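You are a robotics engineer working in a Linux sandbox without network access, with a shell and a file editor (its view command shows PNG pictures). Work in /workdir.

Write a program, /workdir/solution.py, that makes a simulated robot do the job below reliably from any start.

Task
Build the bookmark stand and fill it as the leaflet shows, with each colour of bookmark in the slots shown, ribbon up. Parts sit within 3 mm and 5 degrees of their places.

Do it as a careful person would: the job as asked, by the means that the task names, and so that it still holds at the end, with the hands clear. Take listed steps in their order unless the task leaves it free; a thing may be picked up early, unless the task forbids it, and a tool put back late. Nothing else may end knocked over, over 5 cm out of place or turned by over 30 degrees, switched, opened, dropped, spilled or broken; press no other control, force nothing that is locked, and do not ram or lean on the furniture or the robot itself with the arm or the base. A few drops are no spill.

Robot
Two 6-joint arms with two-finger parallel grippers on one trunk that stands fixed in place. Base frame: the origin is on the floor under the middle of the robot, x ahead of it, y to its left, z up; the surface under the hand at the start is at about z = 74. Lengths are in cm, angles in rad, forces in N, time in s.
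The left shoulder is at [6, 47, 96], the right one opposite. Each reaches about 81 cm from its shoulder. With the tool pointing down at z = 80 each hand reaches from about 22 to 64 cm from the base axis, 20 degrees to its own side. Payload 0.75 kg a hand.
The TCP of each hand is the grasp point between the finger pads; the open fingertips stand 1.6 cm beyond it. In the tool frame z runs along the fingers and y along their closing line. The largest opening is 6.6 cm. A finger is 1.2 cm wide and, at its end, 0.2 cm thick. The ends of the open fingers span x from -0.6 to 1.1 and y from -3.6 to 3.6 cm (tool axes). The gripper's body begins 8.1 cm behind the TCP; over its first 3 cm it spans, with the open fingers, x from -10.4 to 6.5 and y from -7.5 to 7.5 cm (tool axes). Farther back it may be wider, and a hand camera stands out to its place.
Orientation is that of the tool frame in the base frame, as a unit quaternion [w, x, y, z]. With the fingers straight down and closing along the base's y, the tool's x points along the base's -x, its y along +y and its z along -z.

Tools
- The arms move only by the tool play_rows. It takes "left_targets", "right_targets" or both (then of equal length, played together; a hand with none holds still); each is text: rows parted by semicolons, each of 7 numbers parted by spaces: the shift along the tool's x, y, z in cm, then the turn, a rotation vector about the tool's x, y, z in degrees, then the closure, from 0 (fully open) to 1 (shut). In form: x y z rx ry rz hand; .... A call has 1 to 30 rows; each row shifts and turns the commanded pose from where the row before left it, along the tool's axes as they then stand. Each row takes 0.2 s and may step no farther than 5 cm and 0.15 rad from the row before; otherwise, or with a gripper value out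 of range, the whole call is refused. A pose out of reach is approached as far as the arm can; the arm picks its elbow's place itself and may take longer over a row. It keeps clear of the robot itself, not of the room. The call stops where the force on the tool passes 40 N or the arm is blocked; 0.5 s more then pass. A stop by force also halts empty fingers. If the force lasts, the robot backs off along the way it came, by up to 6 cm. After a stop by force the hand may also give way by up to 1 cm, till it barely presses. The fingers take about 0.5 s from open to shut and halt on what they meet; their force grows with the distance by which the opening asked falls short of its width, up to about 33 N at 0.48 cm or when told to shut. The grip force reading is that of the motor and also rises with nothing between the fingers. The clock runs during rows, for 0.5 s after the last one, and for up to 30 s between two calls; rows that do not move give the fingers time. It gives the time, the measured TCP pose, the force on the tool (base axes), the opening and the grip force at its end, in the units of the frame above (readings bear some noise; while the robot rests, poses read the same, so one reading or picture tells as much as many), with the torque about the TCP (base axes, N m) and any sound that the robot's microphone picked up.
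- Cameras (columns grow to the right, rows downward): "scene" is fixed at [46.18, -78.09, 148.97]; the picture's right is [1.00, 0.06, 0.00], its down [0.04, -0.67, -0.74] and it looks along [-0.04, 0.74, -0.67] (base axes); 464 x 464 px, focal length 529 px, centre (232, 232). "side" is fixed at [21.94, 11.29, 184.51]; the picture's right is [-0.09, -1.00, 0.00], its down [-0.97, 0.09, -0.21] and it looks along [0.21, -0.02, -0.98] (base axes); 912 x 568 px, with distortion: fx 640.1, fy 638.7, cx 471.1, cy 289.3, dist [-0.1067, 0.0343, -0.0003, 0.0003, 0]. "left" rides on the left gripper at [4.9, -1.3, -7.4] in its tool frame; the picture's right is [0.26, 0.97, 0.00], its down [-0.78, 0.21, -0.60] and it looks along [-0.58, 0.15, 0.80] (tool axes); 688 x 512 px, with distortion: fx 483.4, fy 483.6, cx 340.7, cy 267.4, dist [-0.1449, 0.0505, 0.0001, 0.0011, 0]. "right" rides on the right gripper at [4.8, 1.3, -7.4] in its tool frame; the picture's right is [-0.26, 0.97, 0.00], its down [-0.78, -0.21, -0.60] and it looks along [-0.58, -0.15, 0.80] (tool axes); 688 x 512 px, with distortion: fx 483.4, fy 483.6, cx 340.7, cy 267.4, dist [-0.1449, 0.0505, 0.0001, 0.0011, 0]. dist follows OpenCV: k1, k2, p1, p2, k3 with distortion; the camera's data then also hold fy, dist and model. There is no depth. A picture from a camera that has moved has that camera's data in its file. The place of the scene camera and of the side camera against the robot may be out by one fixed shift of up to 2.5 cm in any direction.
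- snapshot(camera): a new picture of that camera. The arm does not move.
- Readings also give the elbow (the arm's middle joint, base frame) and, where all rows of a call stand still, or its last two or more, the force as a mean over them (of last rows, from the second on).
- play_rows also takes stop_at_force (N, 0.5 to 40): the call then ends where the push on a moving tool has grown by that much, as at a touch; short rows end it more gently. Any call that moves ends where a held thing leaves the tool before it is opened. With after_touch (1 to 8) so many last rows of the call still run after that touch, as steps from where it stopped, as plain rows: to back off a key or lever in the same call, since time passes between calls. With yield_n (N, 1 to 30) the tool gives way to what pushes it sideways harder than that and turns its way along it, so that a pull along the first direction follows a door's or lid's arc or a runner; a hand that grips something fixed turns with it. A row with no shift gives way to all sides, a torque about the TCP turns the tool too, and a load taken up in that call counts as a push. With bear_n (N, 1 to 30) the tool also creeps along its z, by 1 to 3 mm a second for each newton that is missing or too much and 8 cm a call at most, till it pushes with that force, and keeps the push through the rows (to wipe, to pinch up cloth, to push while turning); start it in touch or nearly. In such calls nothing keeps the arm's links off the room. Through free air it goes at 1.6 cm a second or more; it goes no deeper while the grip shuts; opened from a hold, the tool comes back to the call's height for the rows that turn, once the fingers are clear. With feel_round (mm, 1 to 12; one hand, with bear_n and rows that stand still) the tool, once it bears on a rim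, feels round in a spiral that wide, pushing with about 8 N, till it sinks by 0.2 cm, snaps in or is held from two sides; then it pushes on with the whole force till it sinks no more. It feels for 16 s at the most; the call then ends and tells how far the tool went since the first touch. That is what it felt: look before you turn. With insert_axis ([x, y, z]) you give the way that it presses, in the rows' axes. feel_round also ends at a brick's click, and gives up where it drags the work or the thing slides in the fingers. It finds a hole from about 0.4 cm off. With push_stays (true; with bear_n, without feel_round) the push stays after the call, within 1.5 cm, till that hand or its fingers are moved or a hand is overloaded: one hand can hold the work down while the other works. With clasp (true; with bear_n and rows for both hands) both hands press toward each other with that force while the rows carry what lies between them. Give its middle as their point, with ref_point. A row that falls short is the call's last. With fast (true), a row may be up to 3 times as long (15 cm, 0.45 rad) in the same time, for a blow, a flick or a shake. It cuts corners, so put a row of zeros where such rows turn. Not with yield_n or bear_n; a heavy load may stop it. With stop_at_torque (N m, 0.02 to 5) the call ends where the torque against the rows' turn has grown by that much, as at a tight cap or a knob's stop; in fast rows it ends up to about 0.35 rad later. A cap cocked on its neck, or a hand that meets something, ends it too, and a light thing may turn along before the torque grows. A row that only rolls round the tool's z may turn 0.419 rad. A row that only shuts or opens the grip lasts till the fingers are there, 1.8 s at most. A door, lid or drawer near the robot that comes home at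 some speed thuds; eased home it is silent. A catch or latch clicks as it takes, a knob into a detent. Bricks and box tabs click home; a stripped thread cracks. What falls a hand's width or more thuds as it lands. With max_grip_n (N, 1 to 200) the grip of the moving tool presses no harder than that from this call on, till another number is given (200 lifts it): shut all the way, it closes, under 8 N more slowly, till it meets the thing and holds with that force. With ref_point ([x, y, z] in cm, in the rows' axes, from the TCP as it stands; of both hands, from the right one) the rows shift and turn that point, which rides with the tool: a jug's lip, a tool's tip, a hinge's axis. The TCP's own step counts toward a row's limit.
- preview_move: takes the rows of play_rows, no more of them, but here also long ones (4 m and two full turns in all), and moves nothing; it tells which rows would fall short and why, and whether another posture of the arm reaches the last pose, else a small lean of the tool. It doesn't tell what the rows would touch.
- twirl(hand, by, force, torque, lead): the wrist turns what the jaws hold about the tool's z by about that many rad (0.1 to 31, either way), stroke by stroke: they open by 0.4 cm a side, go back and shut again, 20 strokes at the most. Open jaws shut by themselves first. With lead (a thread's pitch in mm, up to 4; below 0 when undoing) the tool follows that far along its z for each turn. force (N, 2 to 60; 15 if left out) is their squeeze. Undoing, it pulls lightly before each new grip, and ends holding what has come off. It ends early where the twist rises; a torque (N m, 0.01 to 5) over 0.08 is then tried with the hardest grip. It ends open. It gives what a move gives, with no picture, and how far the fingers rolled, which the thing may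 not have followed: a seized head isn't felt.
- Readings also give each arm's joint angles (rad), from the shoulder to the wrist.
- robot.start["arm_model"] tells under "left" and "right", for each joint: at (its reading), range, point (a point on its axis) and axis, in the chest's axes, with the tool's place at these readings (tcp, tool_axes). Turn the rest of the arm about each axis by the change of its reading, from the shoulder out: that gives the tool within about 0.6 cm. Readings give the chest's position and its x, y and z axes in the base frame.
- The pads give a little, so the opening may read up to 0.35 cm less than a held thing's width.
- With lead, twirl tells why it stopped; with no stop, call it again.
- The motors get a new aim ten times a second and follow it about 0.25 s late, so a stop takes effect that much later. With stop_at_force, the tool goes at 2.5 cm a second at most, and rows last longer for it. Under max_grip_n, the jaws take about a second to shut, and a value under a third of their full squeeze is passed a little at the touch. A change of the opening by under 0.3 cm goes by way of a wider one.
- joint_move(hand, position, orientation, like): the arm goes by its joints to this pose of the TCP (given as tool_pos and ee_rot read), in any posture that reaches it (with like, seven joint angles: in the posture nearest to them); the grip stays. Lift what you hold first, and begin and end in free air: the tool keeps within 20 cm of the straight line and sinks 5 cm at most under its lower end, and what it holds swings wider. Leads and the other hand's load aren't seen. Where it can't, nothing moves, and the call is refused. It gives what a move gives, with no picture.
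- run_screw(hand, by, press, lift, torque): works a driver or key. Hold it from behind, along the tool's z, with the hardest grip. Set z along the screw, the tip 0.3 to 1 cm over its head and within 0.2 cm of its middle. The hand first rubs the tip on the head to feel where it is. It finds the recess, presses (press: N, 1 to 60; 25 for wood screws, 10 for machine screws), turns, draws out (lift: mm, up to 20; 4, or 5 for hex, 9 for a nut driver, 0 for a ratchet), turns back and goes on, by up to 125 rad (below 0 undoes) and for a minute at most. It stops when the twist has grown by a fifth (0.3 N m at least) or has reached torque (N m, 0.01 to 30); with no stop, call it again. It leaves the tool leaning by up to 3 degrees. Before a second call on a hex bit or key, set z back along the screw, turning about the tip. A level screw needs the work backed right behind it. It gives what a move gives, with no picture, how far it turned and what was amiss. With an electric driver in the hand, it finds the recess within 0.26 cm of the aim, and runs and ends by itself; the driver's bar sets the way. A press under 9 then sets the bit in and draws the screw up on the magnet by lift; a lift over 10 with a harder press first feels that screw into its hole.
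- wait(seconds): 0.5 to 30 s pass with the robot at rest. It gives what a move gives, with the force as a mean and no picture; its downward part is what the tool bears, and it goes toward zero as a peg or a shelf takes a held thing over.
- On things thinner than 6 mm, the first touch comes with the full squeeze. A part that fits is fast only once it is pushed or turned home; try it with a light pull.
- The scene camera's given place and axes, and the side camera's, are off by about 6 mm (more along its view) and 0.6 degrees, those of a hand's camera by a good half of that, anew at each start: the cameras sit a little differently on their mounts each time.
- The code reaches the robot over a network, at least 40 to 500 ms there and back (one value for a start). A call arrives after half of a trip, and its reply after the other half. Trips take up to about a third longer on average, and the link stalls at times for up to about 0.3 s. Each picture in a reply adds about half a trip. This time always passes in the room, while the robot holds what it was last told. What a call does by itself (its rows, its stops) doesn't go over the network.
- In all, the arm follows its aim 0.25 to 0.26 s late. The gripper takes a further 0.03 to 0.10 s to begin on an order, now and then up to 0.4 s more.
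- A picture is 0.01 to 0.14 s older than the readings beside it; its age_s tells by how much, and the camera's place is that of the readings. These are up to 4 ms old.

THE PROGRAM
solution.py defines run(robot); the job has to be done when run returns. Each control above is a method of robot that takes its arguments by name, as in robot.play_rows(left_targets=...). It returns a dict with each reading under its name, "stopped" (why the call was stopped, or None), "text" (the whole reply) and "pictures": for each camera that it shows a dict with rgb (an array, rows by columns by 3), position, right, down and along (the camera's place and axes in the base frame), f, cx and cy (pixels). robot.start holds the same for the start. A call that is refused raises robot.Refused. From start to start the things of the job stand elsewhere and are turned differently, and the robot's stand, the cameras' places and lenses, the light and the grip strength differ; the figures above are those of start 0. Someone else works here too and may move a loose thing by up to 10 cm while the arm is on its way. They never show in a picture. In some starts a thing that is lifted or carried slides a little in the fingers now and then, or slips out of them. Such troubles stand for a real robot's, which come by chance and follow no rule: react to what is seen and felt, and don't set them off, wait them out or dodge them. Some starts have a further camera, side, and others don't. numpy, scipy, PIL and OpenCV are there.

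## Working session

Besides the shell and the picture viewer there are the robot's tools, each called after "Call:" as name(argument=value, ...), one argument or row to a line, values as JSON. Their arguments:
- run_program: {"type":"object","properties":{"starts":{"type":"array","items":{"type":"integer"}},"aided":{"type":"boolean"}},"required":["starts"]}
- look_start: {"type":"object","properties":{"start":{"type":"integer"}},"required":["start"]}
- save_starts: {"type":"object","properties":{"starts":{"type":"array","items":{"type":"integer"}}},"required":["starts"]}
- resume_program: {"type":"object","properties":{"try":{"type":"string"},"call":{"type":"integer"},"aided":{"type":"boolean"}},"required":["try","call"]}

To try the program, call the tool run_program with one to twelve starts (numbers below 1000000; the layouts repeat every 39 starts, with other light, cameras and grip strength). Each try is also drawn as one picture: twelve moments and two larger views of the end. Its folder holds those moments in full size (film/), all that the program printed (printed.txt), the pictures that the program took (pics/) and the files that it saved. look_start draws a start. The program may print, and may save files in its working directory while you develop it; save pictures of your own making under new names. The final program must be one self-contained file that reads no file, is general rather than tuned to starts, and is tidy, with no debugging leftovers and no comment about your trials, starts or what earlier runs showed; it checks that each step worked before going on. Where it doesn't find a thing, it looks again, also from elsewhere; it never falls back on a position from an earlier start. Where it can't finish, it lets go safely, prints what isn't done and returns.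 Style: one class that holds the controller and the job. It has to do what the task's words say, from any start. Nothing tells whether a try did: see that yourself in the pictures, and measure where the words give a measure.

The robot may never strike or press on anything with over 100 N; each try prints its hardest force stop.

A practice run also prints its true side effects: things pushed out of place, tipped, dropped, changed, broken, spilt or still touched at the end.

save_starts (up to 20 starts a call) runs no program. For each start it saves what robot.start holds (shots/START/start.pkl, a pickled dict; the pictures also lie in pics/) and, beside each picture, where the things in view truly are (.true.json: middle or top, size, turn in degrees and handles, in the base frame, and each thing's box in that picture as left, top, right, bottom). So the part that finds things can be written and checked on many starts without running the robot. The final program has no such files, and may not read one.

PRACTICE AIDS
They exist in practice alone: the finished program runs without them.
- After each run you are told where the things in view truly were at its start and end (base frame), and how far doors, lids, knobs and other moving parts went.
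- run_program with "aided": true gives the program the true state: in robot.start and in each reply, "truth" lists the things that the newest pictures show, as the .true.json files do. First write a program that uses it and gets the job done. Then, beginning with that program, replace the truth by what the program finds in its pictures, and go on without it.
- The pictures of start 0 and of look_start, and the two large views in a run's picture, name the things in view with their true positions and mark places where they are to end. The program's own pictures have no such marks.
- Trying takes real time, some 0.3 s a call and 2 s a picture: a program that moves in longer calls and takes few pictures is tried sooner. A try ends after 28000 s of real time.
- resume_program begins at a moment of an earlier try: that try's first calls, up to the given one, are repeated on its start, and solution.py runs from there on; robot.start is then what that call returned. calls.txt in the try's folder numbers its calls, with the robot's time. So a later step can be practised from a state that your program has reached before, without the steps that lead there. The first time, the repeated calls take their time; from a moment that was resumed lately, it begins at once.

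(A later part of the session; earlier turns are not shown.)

```bash
cd /workdir/dev; cat plan.py find.py; cat geo.py
```

```text
#---

    # ------------------------------------------------------------ planning

    def room(self):
        """Boxes that no arm may enter: the table, the robot's own stand, and the leaflet and wall by the rack.

        Until the rack has been seen, the arms stay near the robot.
        """
        boxes = [(np.eye(4), (-99, -99, 0), (199, 99, TABLE)), (np.eye(4), (-99, -99, 0), (17.5, 99, 85))]
        if "room" in self.nodes:
            rack = self.where("room")
            boxes += [(rack, (-99, -99, 0), (-37, 99, 199)), (rack, (20, 16, 0), (199, 99, 10)),
                      (rack @ frame((0, 14, 0), turn("x", -30)), (-23, 0, 0), (23, 9, 32))]
        else:
            boxes += [(np.eye(4), (-99, 65, 0), (199, 199, 299)), (np.eye(4), (64, -99, 0), (199, 99, 299))]
        return [(pose, np.array([low]), np.array([high])) for pose, low, high in boxes]

    def distances(self, points, ignore=(), room=True):
        """How far points are from the room and from the things that no hand holds, up to 12 cm."""
        ignore = [*ignore, *map(self.held, HANDS)]
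        solids = [(self.where(name), node.shape.low, node.shape.high)
                  for name, node in self.nodes.items() if node.shape and name not in ignore]
        nearest = np.full(points.shape[:-1], 12.0)
        for pose, low, high in solids + (self.room() if room else []):
            local = apply(inv(pose), points)
            near = box_distance(local, low.min(0)[None], high.max(0)[None]) < nearest
            nearest[near] = np.minimum(nearest[near], box_distance(local[near], low, high))
        return nearest

    def load_balls(self, hand):
        name, balls = self.held(hand), hand_balls(hand, self.reading[hand + "_opening"])
        if name is None:
            return balls
        probes = apply(self.relative(name, hand), self.nodes[name].shape.probes)
        return np.vstack([balls, np.c_[probes, np.full(len(probes), 0.3)]])

    def clearance(self, hand, poses, balls=None, ignore=(), other=True):
        """For each tool pose, how far the arm and its load stay from everything else."""
        centres, radii = arm_balls(self.arms[hand].links, poses, self.load_balls(hand) if balls is None else balls)
        free = (self.distances(centres, ignore) - radii).min(1)
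        return np.minimum(free, self.arm_gap(OTHER[hand], centres, radii) - 1) if other else free

    def arm_gap(self, hand, centres, radii, poses=()):
        """How far sets of balls stay from an arm, as it stands and in any of some poses."""
        poses = np.array([self.where(hand), *poses])
        others, sizes = arm_balls(self.arms[hand].links, poses, self.load_balls(hand))
        gaps = cdist(centres.reshape(-1, 3), others.reshape(-1, 3)) - np.tile(sizes, len(poses))
        return (gaps.min(1).reshape(centres.shape[:2]) - radii).min(1)

    def reach(self, hand, poses):
        """How far the joints stay from their limits at these true tool poses."""
        angles = self.as_read(hand, poses)
        return np.minimum(angles - JOINT_LOW, JOINT_HIGH - angles).min(-1)

    def route(self, hand, goal, attempts=200):
        """A way for the joints to a tool pose, bowed as far as needed to keep clear; and how clear it is."""
        links, here = self.arms[hand].links, self.where(hand)
        first, last = inverse(links, here), inverse(links, goal)
        parts = np.linspace(0, 1, 41)[:, None]
        blend = np.hstack([(1 - parts) ** 3, 3 * parts * (1 - parts) ** 2, 3 * parts ** 2 * (1 - parts), parts ** 3])
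        ends = np.minimum(self.clearance(hand, np.array([here, goal])), 3) - 0.2
        if self.arm_gap(OTHER[hand], *arm_balls(links, goal[None], self.load_balls(hand)))[0] < 4:
            return -np.inf, None
        best = Record(spare=-np.inf)
        for attempt in range(attempts):
            if attempt < 24 or attempt % 5 == 0:
                lift, scatter = (0, 4, 8, 14, 22, 32)[attempt % 6], min(2 * (attempt // 6), 14)
                shifts = (0, 0, lift) + self.rng.normal(size=(2, 3)) * scatter
            else:
                shifts = best.shifts + self.rng.normal(size=(2, 3)) * 4
            bows = inverse(links, np.array([frame(shifts[0]) @ here, frame(shifts[1]) @ goal]))
            bows[:, 5] = (first[5], last[5]) + wrap(bows[:, 5] - (first[5], last[5]), 2 * np.pi)
            poses = tool_poses(links, blend @ np.vstack([first, np.clip(bows, JOINT_LOW, JOINT_HIGH), last]))
            needed = np.minimum(3, (ends + 0.15 * cdist(poses[:, :3, 3], poses[[0, -1], :3, 3])).min(1))
            spare = (self.clearance(hand, poses) - needed).min()
            if spare > best.spare:
                best = Record(spare=spare, poses=poses, shifts=shifts)
            if spare >= 0:
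                break
        return best.spare, best.poses

    def travel(self, hand, goal, speed=4.5):
        """Takes a hand to a pose through free air; the other arm makes way if it must."""
        other = OTHER[hand]
        spare, poses = self.route(hand, goal, 4 if self.held(hand) else 24)
        if spare < 0:
            if not self.held(other) and separation(self.where(other), HOME[other]) > 5:
                other_spare, other_poses = self.route(other, HOME[other])
                if other_spare > -1:
                    self.glide(other, other_poses, speed)
            spare, poses = self.route(hand, goal)
        if spare < -1:
            raise Trouble(f"the {hand} arm finds no free way")
        self.glide(hand, poses, speed)
        if not self.arms[hand].in_step and self.clearance(hand, goal[None])[0] > 0.8:
            self.renew_command(hand)

    def glide(self, hand, poses, speed):
        links = self.arms[hand].links
        gone = np.cumsum([0] + [separation(a, b) + 1e-6 for a, b in zip(poses, poses[1:])])
        angles = [np.interp(gone[-1] * eased(gone[-1], speed), gone, joint) for joint in inverse(links, poses).T]
        if not self.follow(hand, tool_poses(links, np.transpose(angles))):
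            raise Trouble(f"the {hand} arm was stopped on its way: {self.reading['stopped']}")

    def viewpoint(self, hand, points, distance, heading=None, pitch=55, avoid=()):
        """A free tool pose whose camera has a clear sight of some points, about along a heading and a pitch."""
        count, arm, target = 600, self.arms[hand], points.mean(0)
        outward = np.degrees(np.arctan2(*(target - arm.links.shoulder)[1::-1]))
        wishes = np.array([outward if heading is None else heading, pitch, 0, distance, 0, 0])
        offsets = self.rng.normal(size=(count, 6)) * self.rng.uniform(0.2, 1.5, (count, 1))
        choices = wishes + offsets * (30, 14, 10, 0.2 * distance, 0.06, 0.06)
        axes = turn("ZYX", choices[:, :3])
        sight = np.c_[choices[:, 4], choices[:, 5] - 0.16, np.ones(count)]
        aside = Rotation.from_rotvec(np.cross(sight / norm(sight, axis=1)[:, None], (0, 0, 1))).as_matrix()
        eyes = target - axes[:, :, 0] * np.maximum(choices[:, 3:4], 14)
        poses = frames(eyes, axes[:, :, [1, 2, 0]] @ aside) @ self.relative(hand, hand + " camera")
        cost = (offsets ** 2).sum(1) + 20 * np.maximum(0.25 - self.reach(hand, poses), 0)
        chosen = np.flatnonzero(self.reach(hand, poses) > 0.05)
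        poses, eyes, cost = poses[chosen], eyes[chosen], cost[chosen]
        if len(chosen):
            free = np.minimum(self.clearance(hand, poses, other=False),
                              self.arm_gap(OTHER[hand], *arm_balls(arm.links, poses, self.load_balls(hand)), avoid) - 2)
            cost += 1000 * (free < 3.2)
            for point in points:
                rays = eyes[:, None] + np.linspace(0, 0.8, 12)[:, None] * (point - eyes)[:, None]
                past_arm = self.arm_gap(OTHER[hand], rays, np.zeros(12), avoid)
                scene = [(self.nodes[name].shape, frame(-point) @ self.where(name))
                         for name in self.things() if self.nodes[name].parent not in HANDS]
                behind = np.mean([hidden(eyes - point - (0, 0, drop), scene) for drop in (0, 3)], 0)
                cost += (0.7 * np.maximum(4 - past_arm, 0) + 12 * behind) / len(points)
        if not len(chosen) or cost.min() > 1000:
            return None
        return poses[np.argmin(cost)]
#---

    # ------------------------------------------------------------ finding things

    def lay_out_kit(self):
        """Enters the things of the kit; the rack, the holder and the loose parts are yet to be found."""
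        self.add("rack", None, np.eye(4), ROUGH, rack_shape())
        for name, x in (("side 1", -7.2), ("side 2", 7.2)):
            self.add(name, "rack", flat(x, 9.4, 3.8), spread(0.1, 0.06, 0.06, 1, 0.5, 0.4), side_shape())
        for name, y, height, colour in (("sign", 0.8, 4.0, "rose"), ("back board", 5.0, 5.6, "sky")):
            self.add(name, "rack", flat(0, y, 0.8), spread(0.2, 0.06, 0.03, 1.5, 0.1, 0.3),
                     shape(*notched(0.2, height, 1.0), colour))
        self.add("holder", None, np.eye(4), ROUGH, holder_shape())
        for index, name in enumerate(BOOKMARKS):
            self.add(name, "holder", flat((index % 4 - 1.5) * 5.8, 9 * (index // 4) - 4.5, 1.0),
                     spread(0.08, 0.06, 0.03, 1.5, 0.4, 0.8), bookmark_shape(" ".join(PALETTE)))
        self.add("base", None, np.eye(4), ROUGH, base_shape())
        for name in RAILS:
            self.add(name, None, np.eye(4), ROUGH, rail_shape())
        for name in ("rack", "holder", "base", *RAILS):
            self.nodes[name].lost = True

    def missing(self):
        return [name for name, node in self.nodes.items() if node.lost]

    def suppose(self, name, pose, view):
        """Puts a thing where a search by colour saw it."""
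        lying = spread(30, 30, 0.4, 3, 1.5, 90) if name in RAILS else spread(30, 30, 0.02, 0.05, 0.05, 90)
        self.add(name, None, pose, lying)
        self.absorb(self.sensitivity(name, view.camera), inv(spread(1, 0.8, 1e4, 1e4, 1e4, 3)), JITTER)

    def discover(self, view, name):
        """Searches a picture for a thing and what rides on it."""
        taken = np.zeros_like(view.covered)
        for other in self.things():
            body = self.nodes[other].shape
            if body.colour != "white":
                paint(taken, view, apply(self.relative(other, view.camera), body.points))
        members = [(self.nodes[member].shape, self.relative(member, name)) for member in self.family(name)]
        twins = [self.relative(rail, view.camera) for rail in RAILS if name in RAILS and self.known(rail)]
        rest, found = flat(0, 0, TABLE + 0.4 * (name in RAILS)), []
        node, last_place, doubt = self.nodes[name], self.where(name), self.doubt.copy()
        candidates = search_colours(view, self.where(view.camera), taken, members, rest, self.rng)
        for score, pose in candidates + [(float(last_place[2, 3] > 0), last_place)]:
            self.suppose(name, pose, view)
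            fit = None
            for _ in range(2 if score > 0.08 else 0):
                fit = self.try_fit(view, name, ROUGH, together=True, start=fit and fit.pose)
                self.note("cand", name, score, pose, fit)
                if not fit or any(norm((inv(twin) @ fit.pose)[:3, 3] * (0.1, 1, 1)) < 1.5 for twin in twins):
                    break
                if fit.good and fit.share > 0.45 and fit.edges * fit.colour > (0.28 if members[1:] else 0.55):
                    found.append((fit.edges * fit.colour * fit.share, pose, fit))
                if fit.edges > 0.8 or fit.colour < 0.35:
                    break
        node.pose, node.lost, self.doubt = last_place, True, doubt
        if found:
            _, pose, fit = max(found, key=lambda item: item[0])
            self.suppose(name, pose, view)
            self.correct(name, view.camera, fit.pose, fit.information, ROUGH)
            self.update(view, self.family(name))
            if name == "rack" and "room" not in self.nodes:
                self.add("room", None, flat(*self.where("rack")[:3, 3], -90), JITTER)

    def refit(self, view, name, slack):
        """Looks for a thing farther round its place; tells whether it is there."""
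        for scale in (1, 9):
            fit = self.try_fit(view, name, scale * slack + ROUGH, together=True)
            if fit and fit.good and (fit.weakest > 0.3 or self.nodes[name].shape.colour == "blue"):
                self.note("refit", name, inv(self.relative(name, view.camera)) @ fit.pose, fit.edges, fit.weakest)
                self.loosen(name, scale * slack)
                self.correct(name, view.camera, fit.pose, fit.information, ROUGH)
                self.update(view, self.family(name))
                return True
        return False

    def sees(self, view, name, slack):
        """Whether a picture shows a thing at its place or near it."""
        fit = view.fits.get(name)
        return bool(fit) and (fit.good or fit.amount > 30 and self.refit(view, name, slack))

    def count_colours(self, view):
        """Adds up, for each bookmark in the holder, how much of it shows each colour."""
        if not any(fit.good for name, fit in view.fits.items() if name in self.family("holder")):
            return
        for name in self.family("holder")[1:]:
            body, pose = self.nodes[name].shape, self.relative(name, view.camera)
            inside = np.zeros_like(view.covered)
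            paint(inside, view, apply(pose, box_corners(body.low[0], body.high[0])))
            inside = cv2.erode(inside, np.ones((7, 7))) > view.covered
            points = apply(pose, surface_points(body, 400, self.rng))
            pixels = project(view, points[~hidden(points, self.scene(view))])
            chroma = pick(view.chroma, pixels[in_picture(view, pixels) & pick(inside, pixels)])
            self.votes[BOOKMARKS.index(name)] += [likeness(chroma * (1, 1, 0), colour) @ (1 - chroma[:, 2])
                                                  for colour in PALETTE]

    def sort_bookmarks(self):
        """Names the bookmarks' colours, two of each, looking from more sides while two could be mistaken."""
        for heading, pitch in ((0, 45), (50, 35), (-50, 35), (100, 50), (-100, 50), (140, 60), (-140, 60)):
            self.look_at("right", apply(self.where("holder"), (0, 0, 8)), 36 - abs(heading) / 10, heading, pitch)
            shares = self.votes / (self.votes.sum(1, keepdims=True) + 20)
            colours = linear_sum_assignment(np.tile(shares, 2), maximize=True)[1] % len(PALETTE)
            leads = shares[range(len(colours)), colours][:, None] - shares[:, colours]
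            for name, colour in zip(BOOKMARKS, colours):
                self.nodes[name].shape.colour = PALETTE[colour]
            self.note("colours", heading, colours, shares[range(8), colours])
            if (leads + leads.T)[colours[:, None] != colours].min() > 0.5:
                return

    def look(self, hand, sought=None):
        """Takes a picture, corrects the estimate with it and searches it for what has moved or is missing.

        A thing counts as moved if much of its outline is amiss; the one sought, unless most of it is in place.
        """
        for name in BOOKMARKS:
            if self.nodes[name].parent == "base":
                self.loosen(name, SWAY)
        view = self.update(self.snap(hand))
        for name in self.things():
            fits = [view.fits[member] for member in self.family(name) if member in view.fits]
            found = sum(fit.amount for fit in fits if fit.good)
            amiss = sum(fit.amount for fit in fits if not fit.good and not fit.faint)
            if self.nodes[name].parent is None and amiss >= (found if sought in self.family(name) else 70 + 3 * found):
                self.nodes[name].lost = not self.refit(view, name, spread(0.5, 0.5, 0.01, 0.02, 0.02, 2))
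        for name in self.missing():
            self.discover(view, name)
        self.count_colours(view)
        return view

    def look_at(self, hand, points, distance, heading=None, pitch=55, avoid=()):
        pose = self.viewpoint(hand, np.array(points, float, ndmin=2), distance, heading, pitch, avoid)
        if pose is None:
            return None
        self.travel(hand, pose)
        return self.look(hand)
"""Builds the bookmark stand and fills it, guided by the two hand cameras."""
from itertools import product
from types import SimpleNamespace as Record

import cv2
import numpy as np
from numpy.linalg import inv, norm
from scipy.optimize import linear_sum_assignment
from scipy.spatial.distance import cdist
from scipy.spatial.transform import Rotation


# ---------------------------------------------------------------- poses

def frame(position=(0, 0, 0), rotation=None):
    pose = np.eye(4)
    pose[:3, 3] = position
    if rotation is not None:
        pose[:3, :3] = rotation
    return pose


def frames(positions, rotations):
    poses = np.tile(np.eye(4), (len(positions), 1, 1))
    poses[:, :3, 3], poses[:, :3, :3] = positions, rotations
    return poses


def raised(pose, height):
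    return frame((0, 0, height)) @ pose


def turn(axis, degrees):
    return Rotation.from_euler(axis, degrees, degrees=True).as_matrix()


def flat(x, y, z, yaw=0.0):
    return frame((x, y, z), turn("z", yaw))


def yaw_of(pose):
    return np.degrees(np.arctan2(pose[1, 0], pose[0, 0]))


def wrap(degrees, period=360.0):
    return (degrees + period / 2) % period - period / 2


def apply(pose, points):
    return np.asarray(points, float) @ pose[:3, :3].T + pose[:3, 3]


def twist(vector):
    """The pose for a shift (cm) and a rotation vector (rad)."""
    return frame(vector[:3], cv2.Rodrigues(np.array(vector[3:], float))[0])


def untwist(pose):
    return np.concatenate([pose[:3, 3], Rotation.from_matrix(pose[:3, :3]).as_rotvec()])


def skew(v):
    return np.array([[0, -v[2], v[1]], [v[2], 0, -v[0]], [-v[1], v[0], 0]])


def adjoint(pose):
    """Maps a small twist in the pose's own axes to the same motion in its parent's axes."""
    rotation = pose[:3, :3]
    return np.block([[rotation, skew(pose[:3, 3]) @ rotation], [np.zeros((3, 3)), rotation]])


def spread(x, y, z, about_x, about_y, about_z):
    """The covariance of a twist from its deviations in cm and degrees."""
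    return np.diag(np.square([x, y, z, *np.radians([about_x, about_y, about_z])]))


# ---------------------------------------------------------------- shapes

def prism(outline, y0, y1):
    """Edges of an anticlockwise (x, z) outline drawn out along y: ends, face normals, convexity."""
    points = np.array([(x, 0.0, z) for x, z in outline])
    steps = np.roll(points, -1, 0) - points
    normals = np.stack([steps[:, 2], 0 * steps[:, 1], -steps[:, 0]], 1) / norm(steps, axis=1)[:, None]
    y = np.array([0.0, 1, 0])
    edges = []
    for i, (point, step, normal) in enumerate(zip(points, steps, normals)):
        edges.append((point + y0 * y, point + step + y0 * y, normal, -y, True))
        edges.append((point + y1 * y, point + step + y1 * y, normal, y, True))
        edges.append((point + y0 * y, point + y1 * y, normal, normals[i - 1], step @ normals[i - 1] < 0))
    return edges


def block(x0, x1, y0, y1, z0, z1):
    return prism([(x0, z0), (x1, z0), (x1, z1), (x0, z1)], y0, y1)


def rim(x0, x1, y0, y1, z):
    """The edges round the mouth of a slot."""
    corners = np.array([(x0, y0, z), (x1, y0, z), (x1, y1, z), (x0, y1, z)], float)
    up = np.array([0.0, 0, 1])
    return [(a, b, up, np.cross(up, b - a) / norm(b - a), True) for a, b in zip(corners, np.roll(corners, -1, 0))]


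def box_distance(points, low, high):
    """The distance from points to the nearest of some boxes; negative inside."""
    beyond = np.maximum(low - points[..., None, :], points[..., None, :] - high)
    return (norm(np.maximum(beyond, 0), axis=-1) + np.minimum(beyond.max(-1), 0)).min(-1)


def box_corners(low, high):
    return np.array([(x, y, z) for x in (low[0], high[0]) for y in (low[1], high[1]) for z in (low[2], high[2])])


def shape(edges, solids, colour, spacing=0.3, rounding=0.0):
    """Sample points along the edges, with boxes (x0, x1, y0, y1, z0, z1) that hide what is behind."""
    rows = []
    for a, b, first, second, convex in edges:
        count = max(1, int(norm(b - a) / spacing))
        for part in (np.arange(count) + 0.5) / count:
            rows.append([*(a + part * (b - a)), *((b - a) / norm(b - a)), *first, *second, convex, count])
    rows = np.array(rows, float)
    solids = np.array(solids, float).reshape(-1, 3, 2)
    return Record(points=rows[:, :3], along=rows[:, 3:6], first=rows[:, 6:9], second=rows[:, 9:12],
                  convex=rows[:, 12] > 0, weight=np.clip(np.sqrt(12 / rows[:, 13]), 0.35, 1.5),
                  low=solids[..., 0], high=solids[..., 1], colour=colour, rounding=rounding,
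                  probes=rows[np.unique(np.floor(rows[:, :3] / 2.2), axis=0, return_index=True)[1], :3])
```

```bash
cd /workdir/dev; cat vis.py; cat hook.py
```

```text
from parts import *
#---
# ---------------------------------------------------------------- pictures

# Each material is a stretch in (log red/green, log blue/green), from pale to deep, and a width.
MAT = np.array([-0.223, -0.154], np.float32)
COLOURS = {
    "mat": ((-0.27, -0.15), (-0.19, -0.15), 0.05),
    "white": ((-0.07, -0.13), (0.05, -0.09), 0.06),
    "grey": ((-0.1, -0.13), (0.05, -0.07), 0.12),
    "pine": ((-0.01, -0.25), (0.2, -0.48), 0.075),
    "ply": ((0.08, -0.3), (0.26, -0.6), 0.075),
    "orange": ((0.29, -0.35), (0.55, -0.7), 0.07),
    "rose": ((0.16, -0.06), (0.4, -0.03), 0.07),
    "sky": ((-0.06, 0.02), (-0.14, 0.16), 0.06),
    "green": ((-0.17, -0.19), (-0.52, -0.17), 0.07),
    "pink": ((0.17, -0.05), (0.62, 0.13), 0.08),
    "yellow": ((0.08, -0.7), (0.13, -1.5), 0.11),
    "blue": ((-0.18, 0.07), (-0.44, 0.32), 0.08),
}
BLOOM = 0.5  # pixels by which blur and exposure may swell or shrink an outline


def likeness(chroma, colour):
    """From 0 to 1, how well chroma values fit a colour, or any of several parted by spaces. Glare fits all by half."""
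    best = 0.6 * chroma[..., 2] * (colour != "mat")
    for name in colour.split():
        pale, deep, width = (np.float32(value) for value in COLOURS[name])
        run, offset = deep - pale, chroma[..., :2] - pale
        offset = offset - np.clip(offset @ run / (run @ run), 0, 1)[..., None] * run
        best = np.maximum(best, np.exp(-0.5 * (offset[..., 0] ** 2 + offset[..., 1] ** 2) / width ** 2))
    return best


def camera_pose(picture):
    axes = np.array([picture["right"], picture["down"], picture["along"]]).T
    return frame(picture["position"], Rotation.from_matrix(axes).as_matrix())


def develop(picture, cast):
    """Shading, chroma and the robot's dark parts; the mat's known colour gives the colour cast."""
    rgb = picture["rgb"].astype(np.float32)
    soft = cv2.GaussianBlur(rgb, (0, 0), 1.2)
    logs = np.log(soft + 2)
    chroma = logs[..., ::2] - logs[..., 1:2]
    lit = (soft[::4, ::4, 1] > 75) & (soft[::4, ::4, 1] < 245)
    some, greens = chroma[::4, ::4][lit], soft[::4, ::4, 1][lit]
    middle, light = (MAT, 140.0) if cast is None else (MAT + cast.tint, cast.light)
    for radius in (0.13, 0.09, 0.05) if cast is None else (0.06, 0.04):
        near = norm(some - middle, axis=1) < radius
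        if near.sum() > 1500:
            middle, light = np.median(some[near], 0), np.median(greens[near])
    chroma = chroma - (middle - MAT)
    dark = (soft[..., 1] < 0.58 * light) & (norm(chroma - np.float32([-0.02, -0.1]), axis=2) < 0.15)
    dark = cv2.morphologyEx(dark.astype(np.uint8), cv2.MORPH_CLOSE, np.ones((5, 5)))
    _, labels, stats, _ = cv2.connectedComponentsWithStats(cv2.morphologyEx(dark, cv2.MORPH_OPEN, np.ones((9, 9))))
    covered = ((stats[:, 4] > 5000)[labels] & (labels > 0)).astype(np.uint8)
    glare = np.clip((soft.min(2) - 200) / 30, 0, 1)
    return Record(shade=cv2.GaussianBlur(16 * np.sqrt(rgb), (0, 0), 0.8), chroma=np.dstack([chroma, glare]),
                  covered=covered, cast=Record(tint=middle - MAT, light=light),
                  focal=np.array([picture["f"], picture.get("fy", picture["f"])]),
                  centre=np.array([picture["cx"], picture["cy"]]), size=np.array(rgb.shape[1::-1]),
                  distortion=picture.get("dist", np.zeros(5)))


def project(view, points):
    """Pixels of points given in the camera's axes; those well out of its view go far off the picture."""
    depth = np.maximum(points[..., 2], 1e-3)
    x, y = np.clip(points[..., 0] / depth, -2, 2), np.clip(points[..., 1] / depth, -2, 2)
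    k1, k2, p1, p2 = view.distortion[:4]
    r2 = x * x + y * y
    gain = 1 + k1 * r2 + k2 * r2 * r2 + 2 * p1 * y + 2 * p2 * x
    return np.stack([x * gain + p2 * r2, y * gain + p1 * r2], -1) * view.focal + view.centre


def in_picture(view, pixels, border=3):
    return ((pixels > border) & (pixels < view.size - 1 - border)).all(-1)


def pick(image, pixels):
    index = np.clip(np.rint(pixels).astype(int), 0, np.array(image.shape[1::-1]) - 1)
    return image[index[..., 1], index[..., 0]]


def hidden(points, scene):
    """Which points lie behind a solid of the scene, a list of shapes and poses in the camera's axes."""
    behind = np.zeros(len(points), bool)
    for body, pose in scene:
        if not len(body.low):
            continue
        eye, rays = inv(pose)[:3, 3], points @ pose[:3, :3] + 1e-9
        index = np.arange(len(points))
        for low, high in ((body.low.min(0)[None], body.high.max(0)[None]), (body.low + 0.02, body.high - 0.02)):
            a, b = (low - eye) / rays[index, None], (high - eye) / rays[index, None]
            enter, leave = np.minimum(a, b).max(2), np.maximum(a, b).min(2)
            index = index[((enter < leave) & (enter < 1) & (leave > 0)).any(1)]
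        behind[index] = True
    return behind


def visible_edges(view, body, pose, scene):
    """The edge samples of a shape that the camera sees, with the normal in the picture pointing off its face."""
    sight = inv(pose)[:3, 3] - body.points
    sight /= norm(sight, axis=1)[:, None]
    first, second = (sight * body.first).sum(1), (sight * body.second).sum(1)
    outline = np.minimum(first, second) < 0.02
    bulge = np.where(outline[:, None], np.abs(second)[:, None] * body.first + np.abs(first)[:, None] * body.second,
                     body.first + body.second)
    bulge /= norm(bulge, axis=1)[:, None] + 1e-9
    points = apply(pose, body.points + body.rounding * (bulge - body.first - body.second))
    pixels = project(view, points)
    striped = (np.abs(body.along[:, 0]) > 0.9) & (body.colour == "blue")
    turned_up = ((np.where(body.convex, np.maximum(first, second), np.minimum(first, second)) > 0.02)
                 & (np.abs((sight * body.along).sum(1)) < 0.995) & (outline | ~striped))
    index = np.flatnonzero(turned_up & in_picture(view, pixels) & (pick(view.covered, pixels) == 0))
    share = len(index) / max(turned_up.sum(), 1)
    index = index[~hidden(points[index], scene)]
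    points, pixels = points[index], pixels[index]
    slope = np.stack([project(view, points + 1e-3 * axis) - pixels for axis in np.eye(3)], 2) * 1e3
    along = np.einsum("nij,nj->ni", slope, body.along[index] @ pose[:3, :3].T)
    length = norm(along, axis=1)
    normal = along[:, ::-1] * (-1, 1) / length[:, None]
    gradient = np.einsum("nij,ni->nj", slope, normal)
    off_face = np.where((first > second)[index, None], body.second[index], body.first[index]) @ pose[:3, :3].T
    sign = np.where((gradient * off_face).sum(1) < 0, -1, 1)[:, None]
    return Record(points=points, pixels=pixels, normal=normal * sign, gradient=gradient * sign,
                  outline=outline[index], share=share, striped=striped[index],
                  weight=body.weight[index] * np.minimum(1, length / 15))


def edge_profiles(view, edges, colour, reach):
    """Across each edge sample: the contrast, how much it looks like an edge, and how the colours fit."""
    steps = np.arange(-reach - 3, reach + 4)[None, :, None]
    line = edges.pixels[:, None] + steps * edges.normal[:, None]
    along = (edges.normal[:, ::-1] * (-1, 1))[:, None]

    def read(image, shift=0):
        return cv2.remap(image, (line + shift * along).astype(np.float32), None, cv2.INTER_LINEAR,
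                         borderMode=cv2.BORDER_REPLICATE)

    before, after = read(view.shade, -1.5), read(view.shade, 1.5)
    mean = (before + read(view.shade) + after) / 3
    contrast = norm(mean[:, 4:-2] - mean[:, 2:-4], axis=2) / 2
    clean = np.maximum(contrast - 0.4 * norm(before - after, axis=2)[:, 3:-3], 0)
    like = likeness(read(view.chroma), colour)
    inner, outer = np.maximum(like[:, :-6], like[:, 1:-5]), like[:, 6:]
    fitting = (0.3 + 0.7 * inner) * (1 - 0.4 * outer * edges.outline[:, None])
    if edges.striped.any():  # a blue bookmark's stripes look like its ends, so these are told by where the blue stops
        blue = cv2.morphologyEx(cv2.blur(mean[..., 2] - mean[..., 0], (3, 1)), cv2.MORPH_CLOSE, np.ones((1, 7)))
        drop = (np.maximum(blue[:, 2:-4] - blue[:, 4:-2], 0)[edges.striped] / 12) ** 2
        contrast[edges.striped], clean[edges.striped], fitting[edges.striped] = drop, drop, 1
    strength = 0.7 * clean ** 2 / (clean ** 2 + 4) + 0.3 * clean / (clean + 12)
    strength[(pick(view.covered, line) > 0)[:, 3:-3] | ~in_picture(view, line)[:, 3:-3]] = 0.15
    return contrast, strength, strength * fitting, inner


def scatter_search(appeal, weight, slopes, doubt, offset, rng):
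    """The twist within the doubt that puts most edge samples on edges, by ever narrower random draws."""
    reach = appeal.shape[1] // 2
    some = rng.permutation(len(appeal))[:350]
    appeal, slopes = appeal[some].astype(np.float32), slopes[some]
    weight = weight[some] * min(weight.sum(), 80) / weight[some].sum()
    rows, firmness = np.arange(len(some)) * appeal.shape[1], inv(doubt)
    best, cloud = -offset[None], 1.5 * doubt
    for blur in reach / 9 * 0.7 ** np.arange(7):
        draws = best[rng.integers(len(best), size=1000)] + rng.normal(size=(1000, 6)) @ np.linalg.cholesky(cloud).T
        draws[:len(best)] = best
        columns = np.clip(draws @ slopes.T + reach + 0.5, 0, 2 * reach).astype(np.int32)
        score = cv2.GaussianBlur(appeal, (0, 1), max(blur, 0.6)).ravel()[rows + columns] @ weight
        score -= 0.25 * (((draws + offset) @ firmness) * (draws + offset)).sum(1)
        best = draws[np.argsort(-score)[:30]]
        cloud = 0.6 * np.cov(best.T) + 0.04 * cloud
    return best[0]


def fit_edges(view, members, pose, doubt, scene, rng):
    """Fits a rigid group of shapes, expected at a pose in the camera's axes, to the picture's edges."""
    offset, fit = np.zeros(6), None
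    for stage in range(5):
        placed = [(body, pose @ twist(offset) @ local) for body, local in members]
        groups = [(body, visible_edges(view, body, where, scene + placed)) for body, where in placed]
        groups = [(body, edges) for body, edges in groups if len(edges.points)]
        if sum(edges.weight.sum() for _, edges in groups) < 6:
            return None
        points, gradient, weight, outline = (np.concatenate([getattr(edges, key) for _, edges in groups])
                                             for key in ("points", "gradient", "weight", "outline"))
        slopes = np.hstack([gradient, np.cross(points, gradient)]) @ adjoint(pose @ twist(offset))
        blur = np.percentile(np.sqrt(((slopes @ doubt) * slopes).sum(1)), 90)
        wide = stage == 0 and blur > 1.2 or stage == 1 and blur > 8
        reach = int(np.clip(3.5 * blur, 6, 14 if stage else 100)) if wide else 3
        contrast, strength, appeal, inner = (np.concatenate(part) for part in zip(
            *(edge_profiles(view, edges, body.colour, reach) for body, edges in groups)))
        if wide:
            narrowed = doubt if stage == 0 else inv(inv(doubt) + slopes.T @ slopes / (6 * len(slopes)))
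            step = scatter_search(appeal, weight, slopes, narrowed, 0 * offset, rng)
            offset = untwist(twist(offset) @ twist(step))
            continue
        peaks = (contrast[:, 1:-1] >= contrast[:, 2:]) & (contrast[:, 1:-1] > contrast[:, :-2])
        rows = np.arange(len(peaks))
        at = 1 + np.argmax(peaks * appeal[:, 1:-1] * np.exp(-np.arange(1 - reach, reach) ** 2 / 8), 1)
        found = peaks[rows, at - 1]
        low, top, high = (contrast[rows, at + k] for k in (-1, 0, 1))
        miss = np.where(found, at - reach + 0.5 * (low - high) / np.minimum(low - 2 * top + high, -1e-6), 0)
        step = np.zeros(6)
        for width in (1.5, 1.0, 0.8, 0.8):
            trust = weight * found * appeal[rows, at] / (1 + ((miss - slopes @ step) / width) ** 2) ** 2
            swelling = trust * outline / np.sqrt(trust @ outline + BLOOM ** -2)
            pull = slopes.T * trust - np.outer(slopes.T @ swelling, swelling)
            information = pull @ slopes
            step = np.linalg.solve(information + inv(doubt), pull @ miss - inv(doubt) @ offset)
        offset = untwist(twist(offset) @ twist(step))
        on_edge = found & (strength[rows, at] > 0.3) & (np.abs(miss - slopes @ step) < 1.1)
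        settled = fit is not None or np.abs(slopes @ step).max() < 0.7
        across = weight[:, None] * slopes[:, :3] ** 2 / (slopes[:, :3] ** 2).sum(1)[:, None]
        fit = Record(pose=pose @ twist(offset), information=information, amount=weight.sum(),
                     weakest=((on_edge @ across + 1.5) / (across.sum(0) + 3)).min(),
                     edges=np.average(on_edge, weights=weight), colour=np.average(inner[:, reach], weights=weight),
                     share=sum(edges.share for _, edges in groups) / len(members),
                     surprise=np.sqrt(offset @ inv(doubt) @ offset))
        if settled:
            break
    return fit


def surface_points(body, count, rng):
    """Random points on the faces of a shape's boxes, the underside left out."""
    size = body.high - body.low
    area = (size.prod(1)[:, None] / size * (2, 2, 1)).ravel()
    box, axis = np.divmod(rng.choice(len(area), count, p=area / area.sum()), 3)
    where = rng.uniform(0.04, 0.96, (count, 3))
    where[np.arange(count), axis] = np.where(axis == 2, 1, rng.integers(2, size=count))
    return body.low[box] + where * size[box]


def paint(mask, view, corners):
    """Marks the outline of a convex solid, given in the camera's axes."""
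    if (corners[:, 2] > 1).all():
        cv2.fillConvexPoly(mask, cv2.convexHull(project(view, corners).astype(np.int32)), 1)


def search_colours(view, camera, taken, members, rest, rng, count=3):
    """The likeliest places on the table of a group of shapes that rests in a given attitude, by colour alone."""
    patches = [(body.colour, apply(rest @ local, surface_points(body, 16 if index else 90, rng)))
               for index, (body, local) in enumerate(members)]
    corners = apply(rest, members[0][0].points)
    low, high = corners.min(0), corners.max(0)
    ring = rng.uniform(-1, 1, (40, 2))
    ring[np.arange(40), np.arange(40) % 2] = np.where(np.arange(40) % 4 < 2, 1, -1)
    ring = np.c_[(low + high)[:2] / 2 + ring * ((high - low)[:2] / 2 + 2), np.full(40, low[2] + 0.5)]
    chroma, free = view.chroma[::2, ::2], (view.covered | taken)[::2, ::2] == 0
    like = {colour: likeness(chroma, colour) for colour in {"mat"} | {colour for colour, _ in patches}}
    strange = 1 - np.max([like[colour] for colour, _ in patches], 0)
    layers = [((like[colour] * (1 - like["mat"]) - 0.7 * like["mat"] - 0.25 * strange) * free, points)
              for colour, points in patches]
    layers.append((-like[patches[0][0]] * free, ring))

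    def look_up(image, points):
        pixels = project(view, apply(inv(camera), points))
        return pick(image, pixels / 2) * in_picture(view, pixels)

    def score(spots):
        rotations, shifts = turn("z", spots[:, 2:]).transpose(0, 2, 1), (spots * (1, 1, 0))[:, None]
        own, *riders, around = (look_up(image, points @ rotations + shifts).mean(1) for image, points in layers)
< truncated lines 264-305 >
...     s.depth = 0; _os.makedirs('st', exist_ok=True); super().__init__(Tap(robot))
    def note(s, *a):
        if isinstance(a[0], str) and a[0] == 'STEP': _pk.dump(s.state(), open('st/step%d.state' % s.robot.n, 'wb'))
        if isinstance(a[0], str) and a[0] == 'cand':
            f = a[4]; a = (a[0], a[1], '%.2f' % a[2], a[3][:2, 3], '%.0f' % yaw_of(a[3]), f and 'e%.2f c%.2f sh%.2f su%.1f' % (f.edges, f.colour, f.share, f.surprise))
        s.robot.log(*[round(float(x), 3) if isinstance(x, float) else untwist(x) * _DEG if isinstance(x, np.ndarray) and x.shape == (4, 4) else x for x in a])
    def state(s):
        d = {k: v for k, v in vars(s).items() if k not in ('robot', 'nodes', 'arms', 'reading')}
        d['reading'] = {k: v for k, v in s.reading.items() if k not in ('pictures', 'truth')}
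        d['nodes'] = {n: Record(**{**vars(v), 'shape': v.shape and v.shape.colour}) for n, v in s.nodes.items()}
        d['arms'] = {h: Record(**{**vars(a), 'view': Record(cast=a.view.cast)}) for h, a in s.arms.items()}
        return d
    def snap(s, hand):
        d = _pk.dumps(s.state()); v = super().snap(hand); p = dict(s.robot.pic); p['rgb'] = cv2.imencode('.png', p['rgb'], [cv2.IMWRITE_PNG_COMPRESSION, 1])[1]
        _pk.dump((hand, d, p, s.robot.truth), open('st/%04d.pkl' % s.robot.n, 'wb')); return v
    def play(s, hand, commands, **kw):
        a = s.arms[hand]; rec = dict(n=s.robot.n, hand=hand, q0=a.angles.copy(), c0=inverse(a.links, a.command), c=inverse(a.links, np.array(commands)), way=a.way.copy(), learnt=a.learnt.copy(), held=s.held(hand), by=[f.name for f in _tb.extract_stack(limit=5)][:-1])
        try: return super().play(hand, commands, **kw)
        finally:
            rec.update(q1=a.angles.copy(), F=s.reading[hand + '_contact_force'], o=s.reading[hand + '_opening']); _pk.dump(rec, open('moves.pkl', 'ab'))
    def finish(s): s.build(); s.persist(s.retire); s.note('DONE', [t.label for t in s.steps if not t.done])
    def true(s, n):
        key, dz = _TN[n.split()[0]]; T = s.where(n); c = apply(T, (0, 0, dz))
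        t = [x for x in s.robot.truth or [] if x['name'].endswith(key)]
        if not t: return ''
        x = min(t, key=lambda x: norm(c - x['centre'])); e = c - x['centre']
        return '(%.1f %.1f %.1f y%.0f t%d/%.0f)' % (*e, wrap(yaw_of(T) - x['yaw'], 180), x['tilt'], np.degrees(np.arccos(min(1, T[2, 2]))))
    def update(s, view, names=None):
        v = super().update(view, names)
        s.robot.log('SEE', view.camera[0], '; '.join('%s%s %.2f/%.2f/%.2f/%.0f/%.1f%s' % ('' if f.good else '!', n.replace('bookmark ', 'bm'), f.edges, f.weakest, f.colour, f.amount, f.surprise, s.true(n)) for n, f in v.fits.items() if not names or n in names))
        return v
def run(robot):
    try:
        if robot.start.get('clock', 9) > 1:
            d = _pk.load(open(open('/workdir/dev/resume.txt').read().strip(), 'rb'))
            s = Dev.__new__(Dev); st = _pk.load(open('/workdir/shots/0/start.pkl', 'rb')); s0 = BookmarkStand(Record(start=st)); vars(s).update(vars(s0)); vars(s).update(d); s.robot = Tap(robot); _os.makedirs('st', exist_ok=True)
            for n, v in s.nodes.items():
                if v.shape: v.shape = Record(**{**vars(s0.nodes[n].shape), 'colour': v.shape})
            s.steps = [Record(**{**vars(a), "part": b.part, "pose": b.pose, "done": b.done}) for a, b in zip(leaflet_steps(), s.steps)]
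            s.finish()
        else:
            s = Dev(robot); s.work()
    except Exception: s.robot.log(_tb.format_exc()); print(_tb.format_exc()[-150:])
    s.robot.log('END real %.0f cpu %.0f' % (_time.time() - s.robot.t0, _time.process_time()))
```

```bash
cd /workdir/dev; cat d14.py; cat lg; cat sm; for r in 027 029 030 031; do OMP_NUM_THREADS=1 python3 d14.py $r 2>&1 | cut -c1-220 | head -30; done
```

```text
import glob,re,sys,pickle,numpy as np
def arr(l): return np.array(re.search(r'\[([^\]]*)\]',l).group(1).split(),float)
for d in sorted(sum((glob.glob('/workdir/runs/%s_*'%r) for r in sys.argv[1:]),[])):
    out=[];first=False
    for l in open(d+'/log.txt'):
        m=re.search(r'\| grasp (\w+).* (\S+) \[',l)
        if m:
            kind=m.group(1);first=True
            if kind=='rail' and float(m.group(2))>7: out.append('SLOTPINCH')
        if '| in hand' in l and first:
            a=arr(l);first=False
            if abs(a[2])>.4 or abs(a[4])>3: out.append('%s %.1f/%.0f'%(kind[:4],a[2],a[4]))
    seen={};moved=[]
    for f in sorted(glob.glob(d+'/st/*.pkl'))[::6]:
        for t in pickle.load(open(f,'rb'))[3] or []:
            if t['name'] in('bookmark holder','wood parts board'):
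                c=np.array(t['centre']);p=seen.get(t['name'],c);seen[t['name']]=c
                if np.linalg.norm(c-p)>1: moved.append((t['name'][-6:],p[:2].tolist(),c[:2].tolist()))
    if out or moved: print(d[14:],', '.join(out),moved or '')
#!/bin/bash
# lg RUN_START [grep-args] : log without SEE/cand lines
d=$(ls -d /workdir/runs/${1/_/_start} | tail -1); shift
grep -v " SEE \| cand \| colour \|stops so far\|File \|self\.\|Traceback\|raise \|^  *[~^]" $d/log.txt | tr -s ' ' | sed 's/\[ /[/g; s/ \]/]/g; s/\b0\.\([0-9]\)/.\1/g; s/|[0-9]*|//' | grep "${@:-.}" | cut -c1-260
#!/bin/bash
# sm RUN : one summary line per start
for d in /workdir/runs/$1_start*; do s=${d##*start}; echo "== $s placed $(grep -c PLACED $d/log.txt) $(grep -c DONE $d/log.txt) $(tail -1 $d/log.txt)"; ./lg $1_$s "TROUBLE\|DROP\|stopped in\|Error\|leans" | cut -c1-${2:-130}; done
027_start23 side 0.4/-0 
027_start25 book 0.4/-1 
027_start27 book 0.5/-2 
027_start31 book -0.8/1 
027_start32 book -0.6/0 
029_start19 book -0.2/3 
029_start20 side -0.2/4, back 0.4/-0, sign -0.8/2, book -0.5/-1, book 0.5/-0 
029_start33 book -0.2/6 
029_start34 side -0.3/4, book 0.5/-0, book 0.6/-0 
029_start35 book -0.4/-1 
029_start36 back -1.0/-0, book 0.3/4 
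029_start38 book 0.5/0 
030_start80 book -0.3/4 
030_start82 book -0.4/-1 
030_start83 book 0.4/-0, book 0.5/-0 
030_start84 book 0.5/-0 
030_start85 book 0.4/-0 
030_start86 side -0.4/5 
030_start87 book 0.5/1 
030_start88 side -0.5/4 
030_start89 book -0.5/-2, book 0.5/1 
031_start31 side -0.6/7, book -0.5/0 
031_start80 book -0.6/-0, book -0.6/-1 
031_start81 side -0.3/4 
031_start82  [('holder', [53.5, -34.0], [47.5, -32.5])]
031_start88 back -0.7/1, sign -0.4/0 
```

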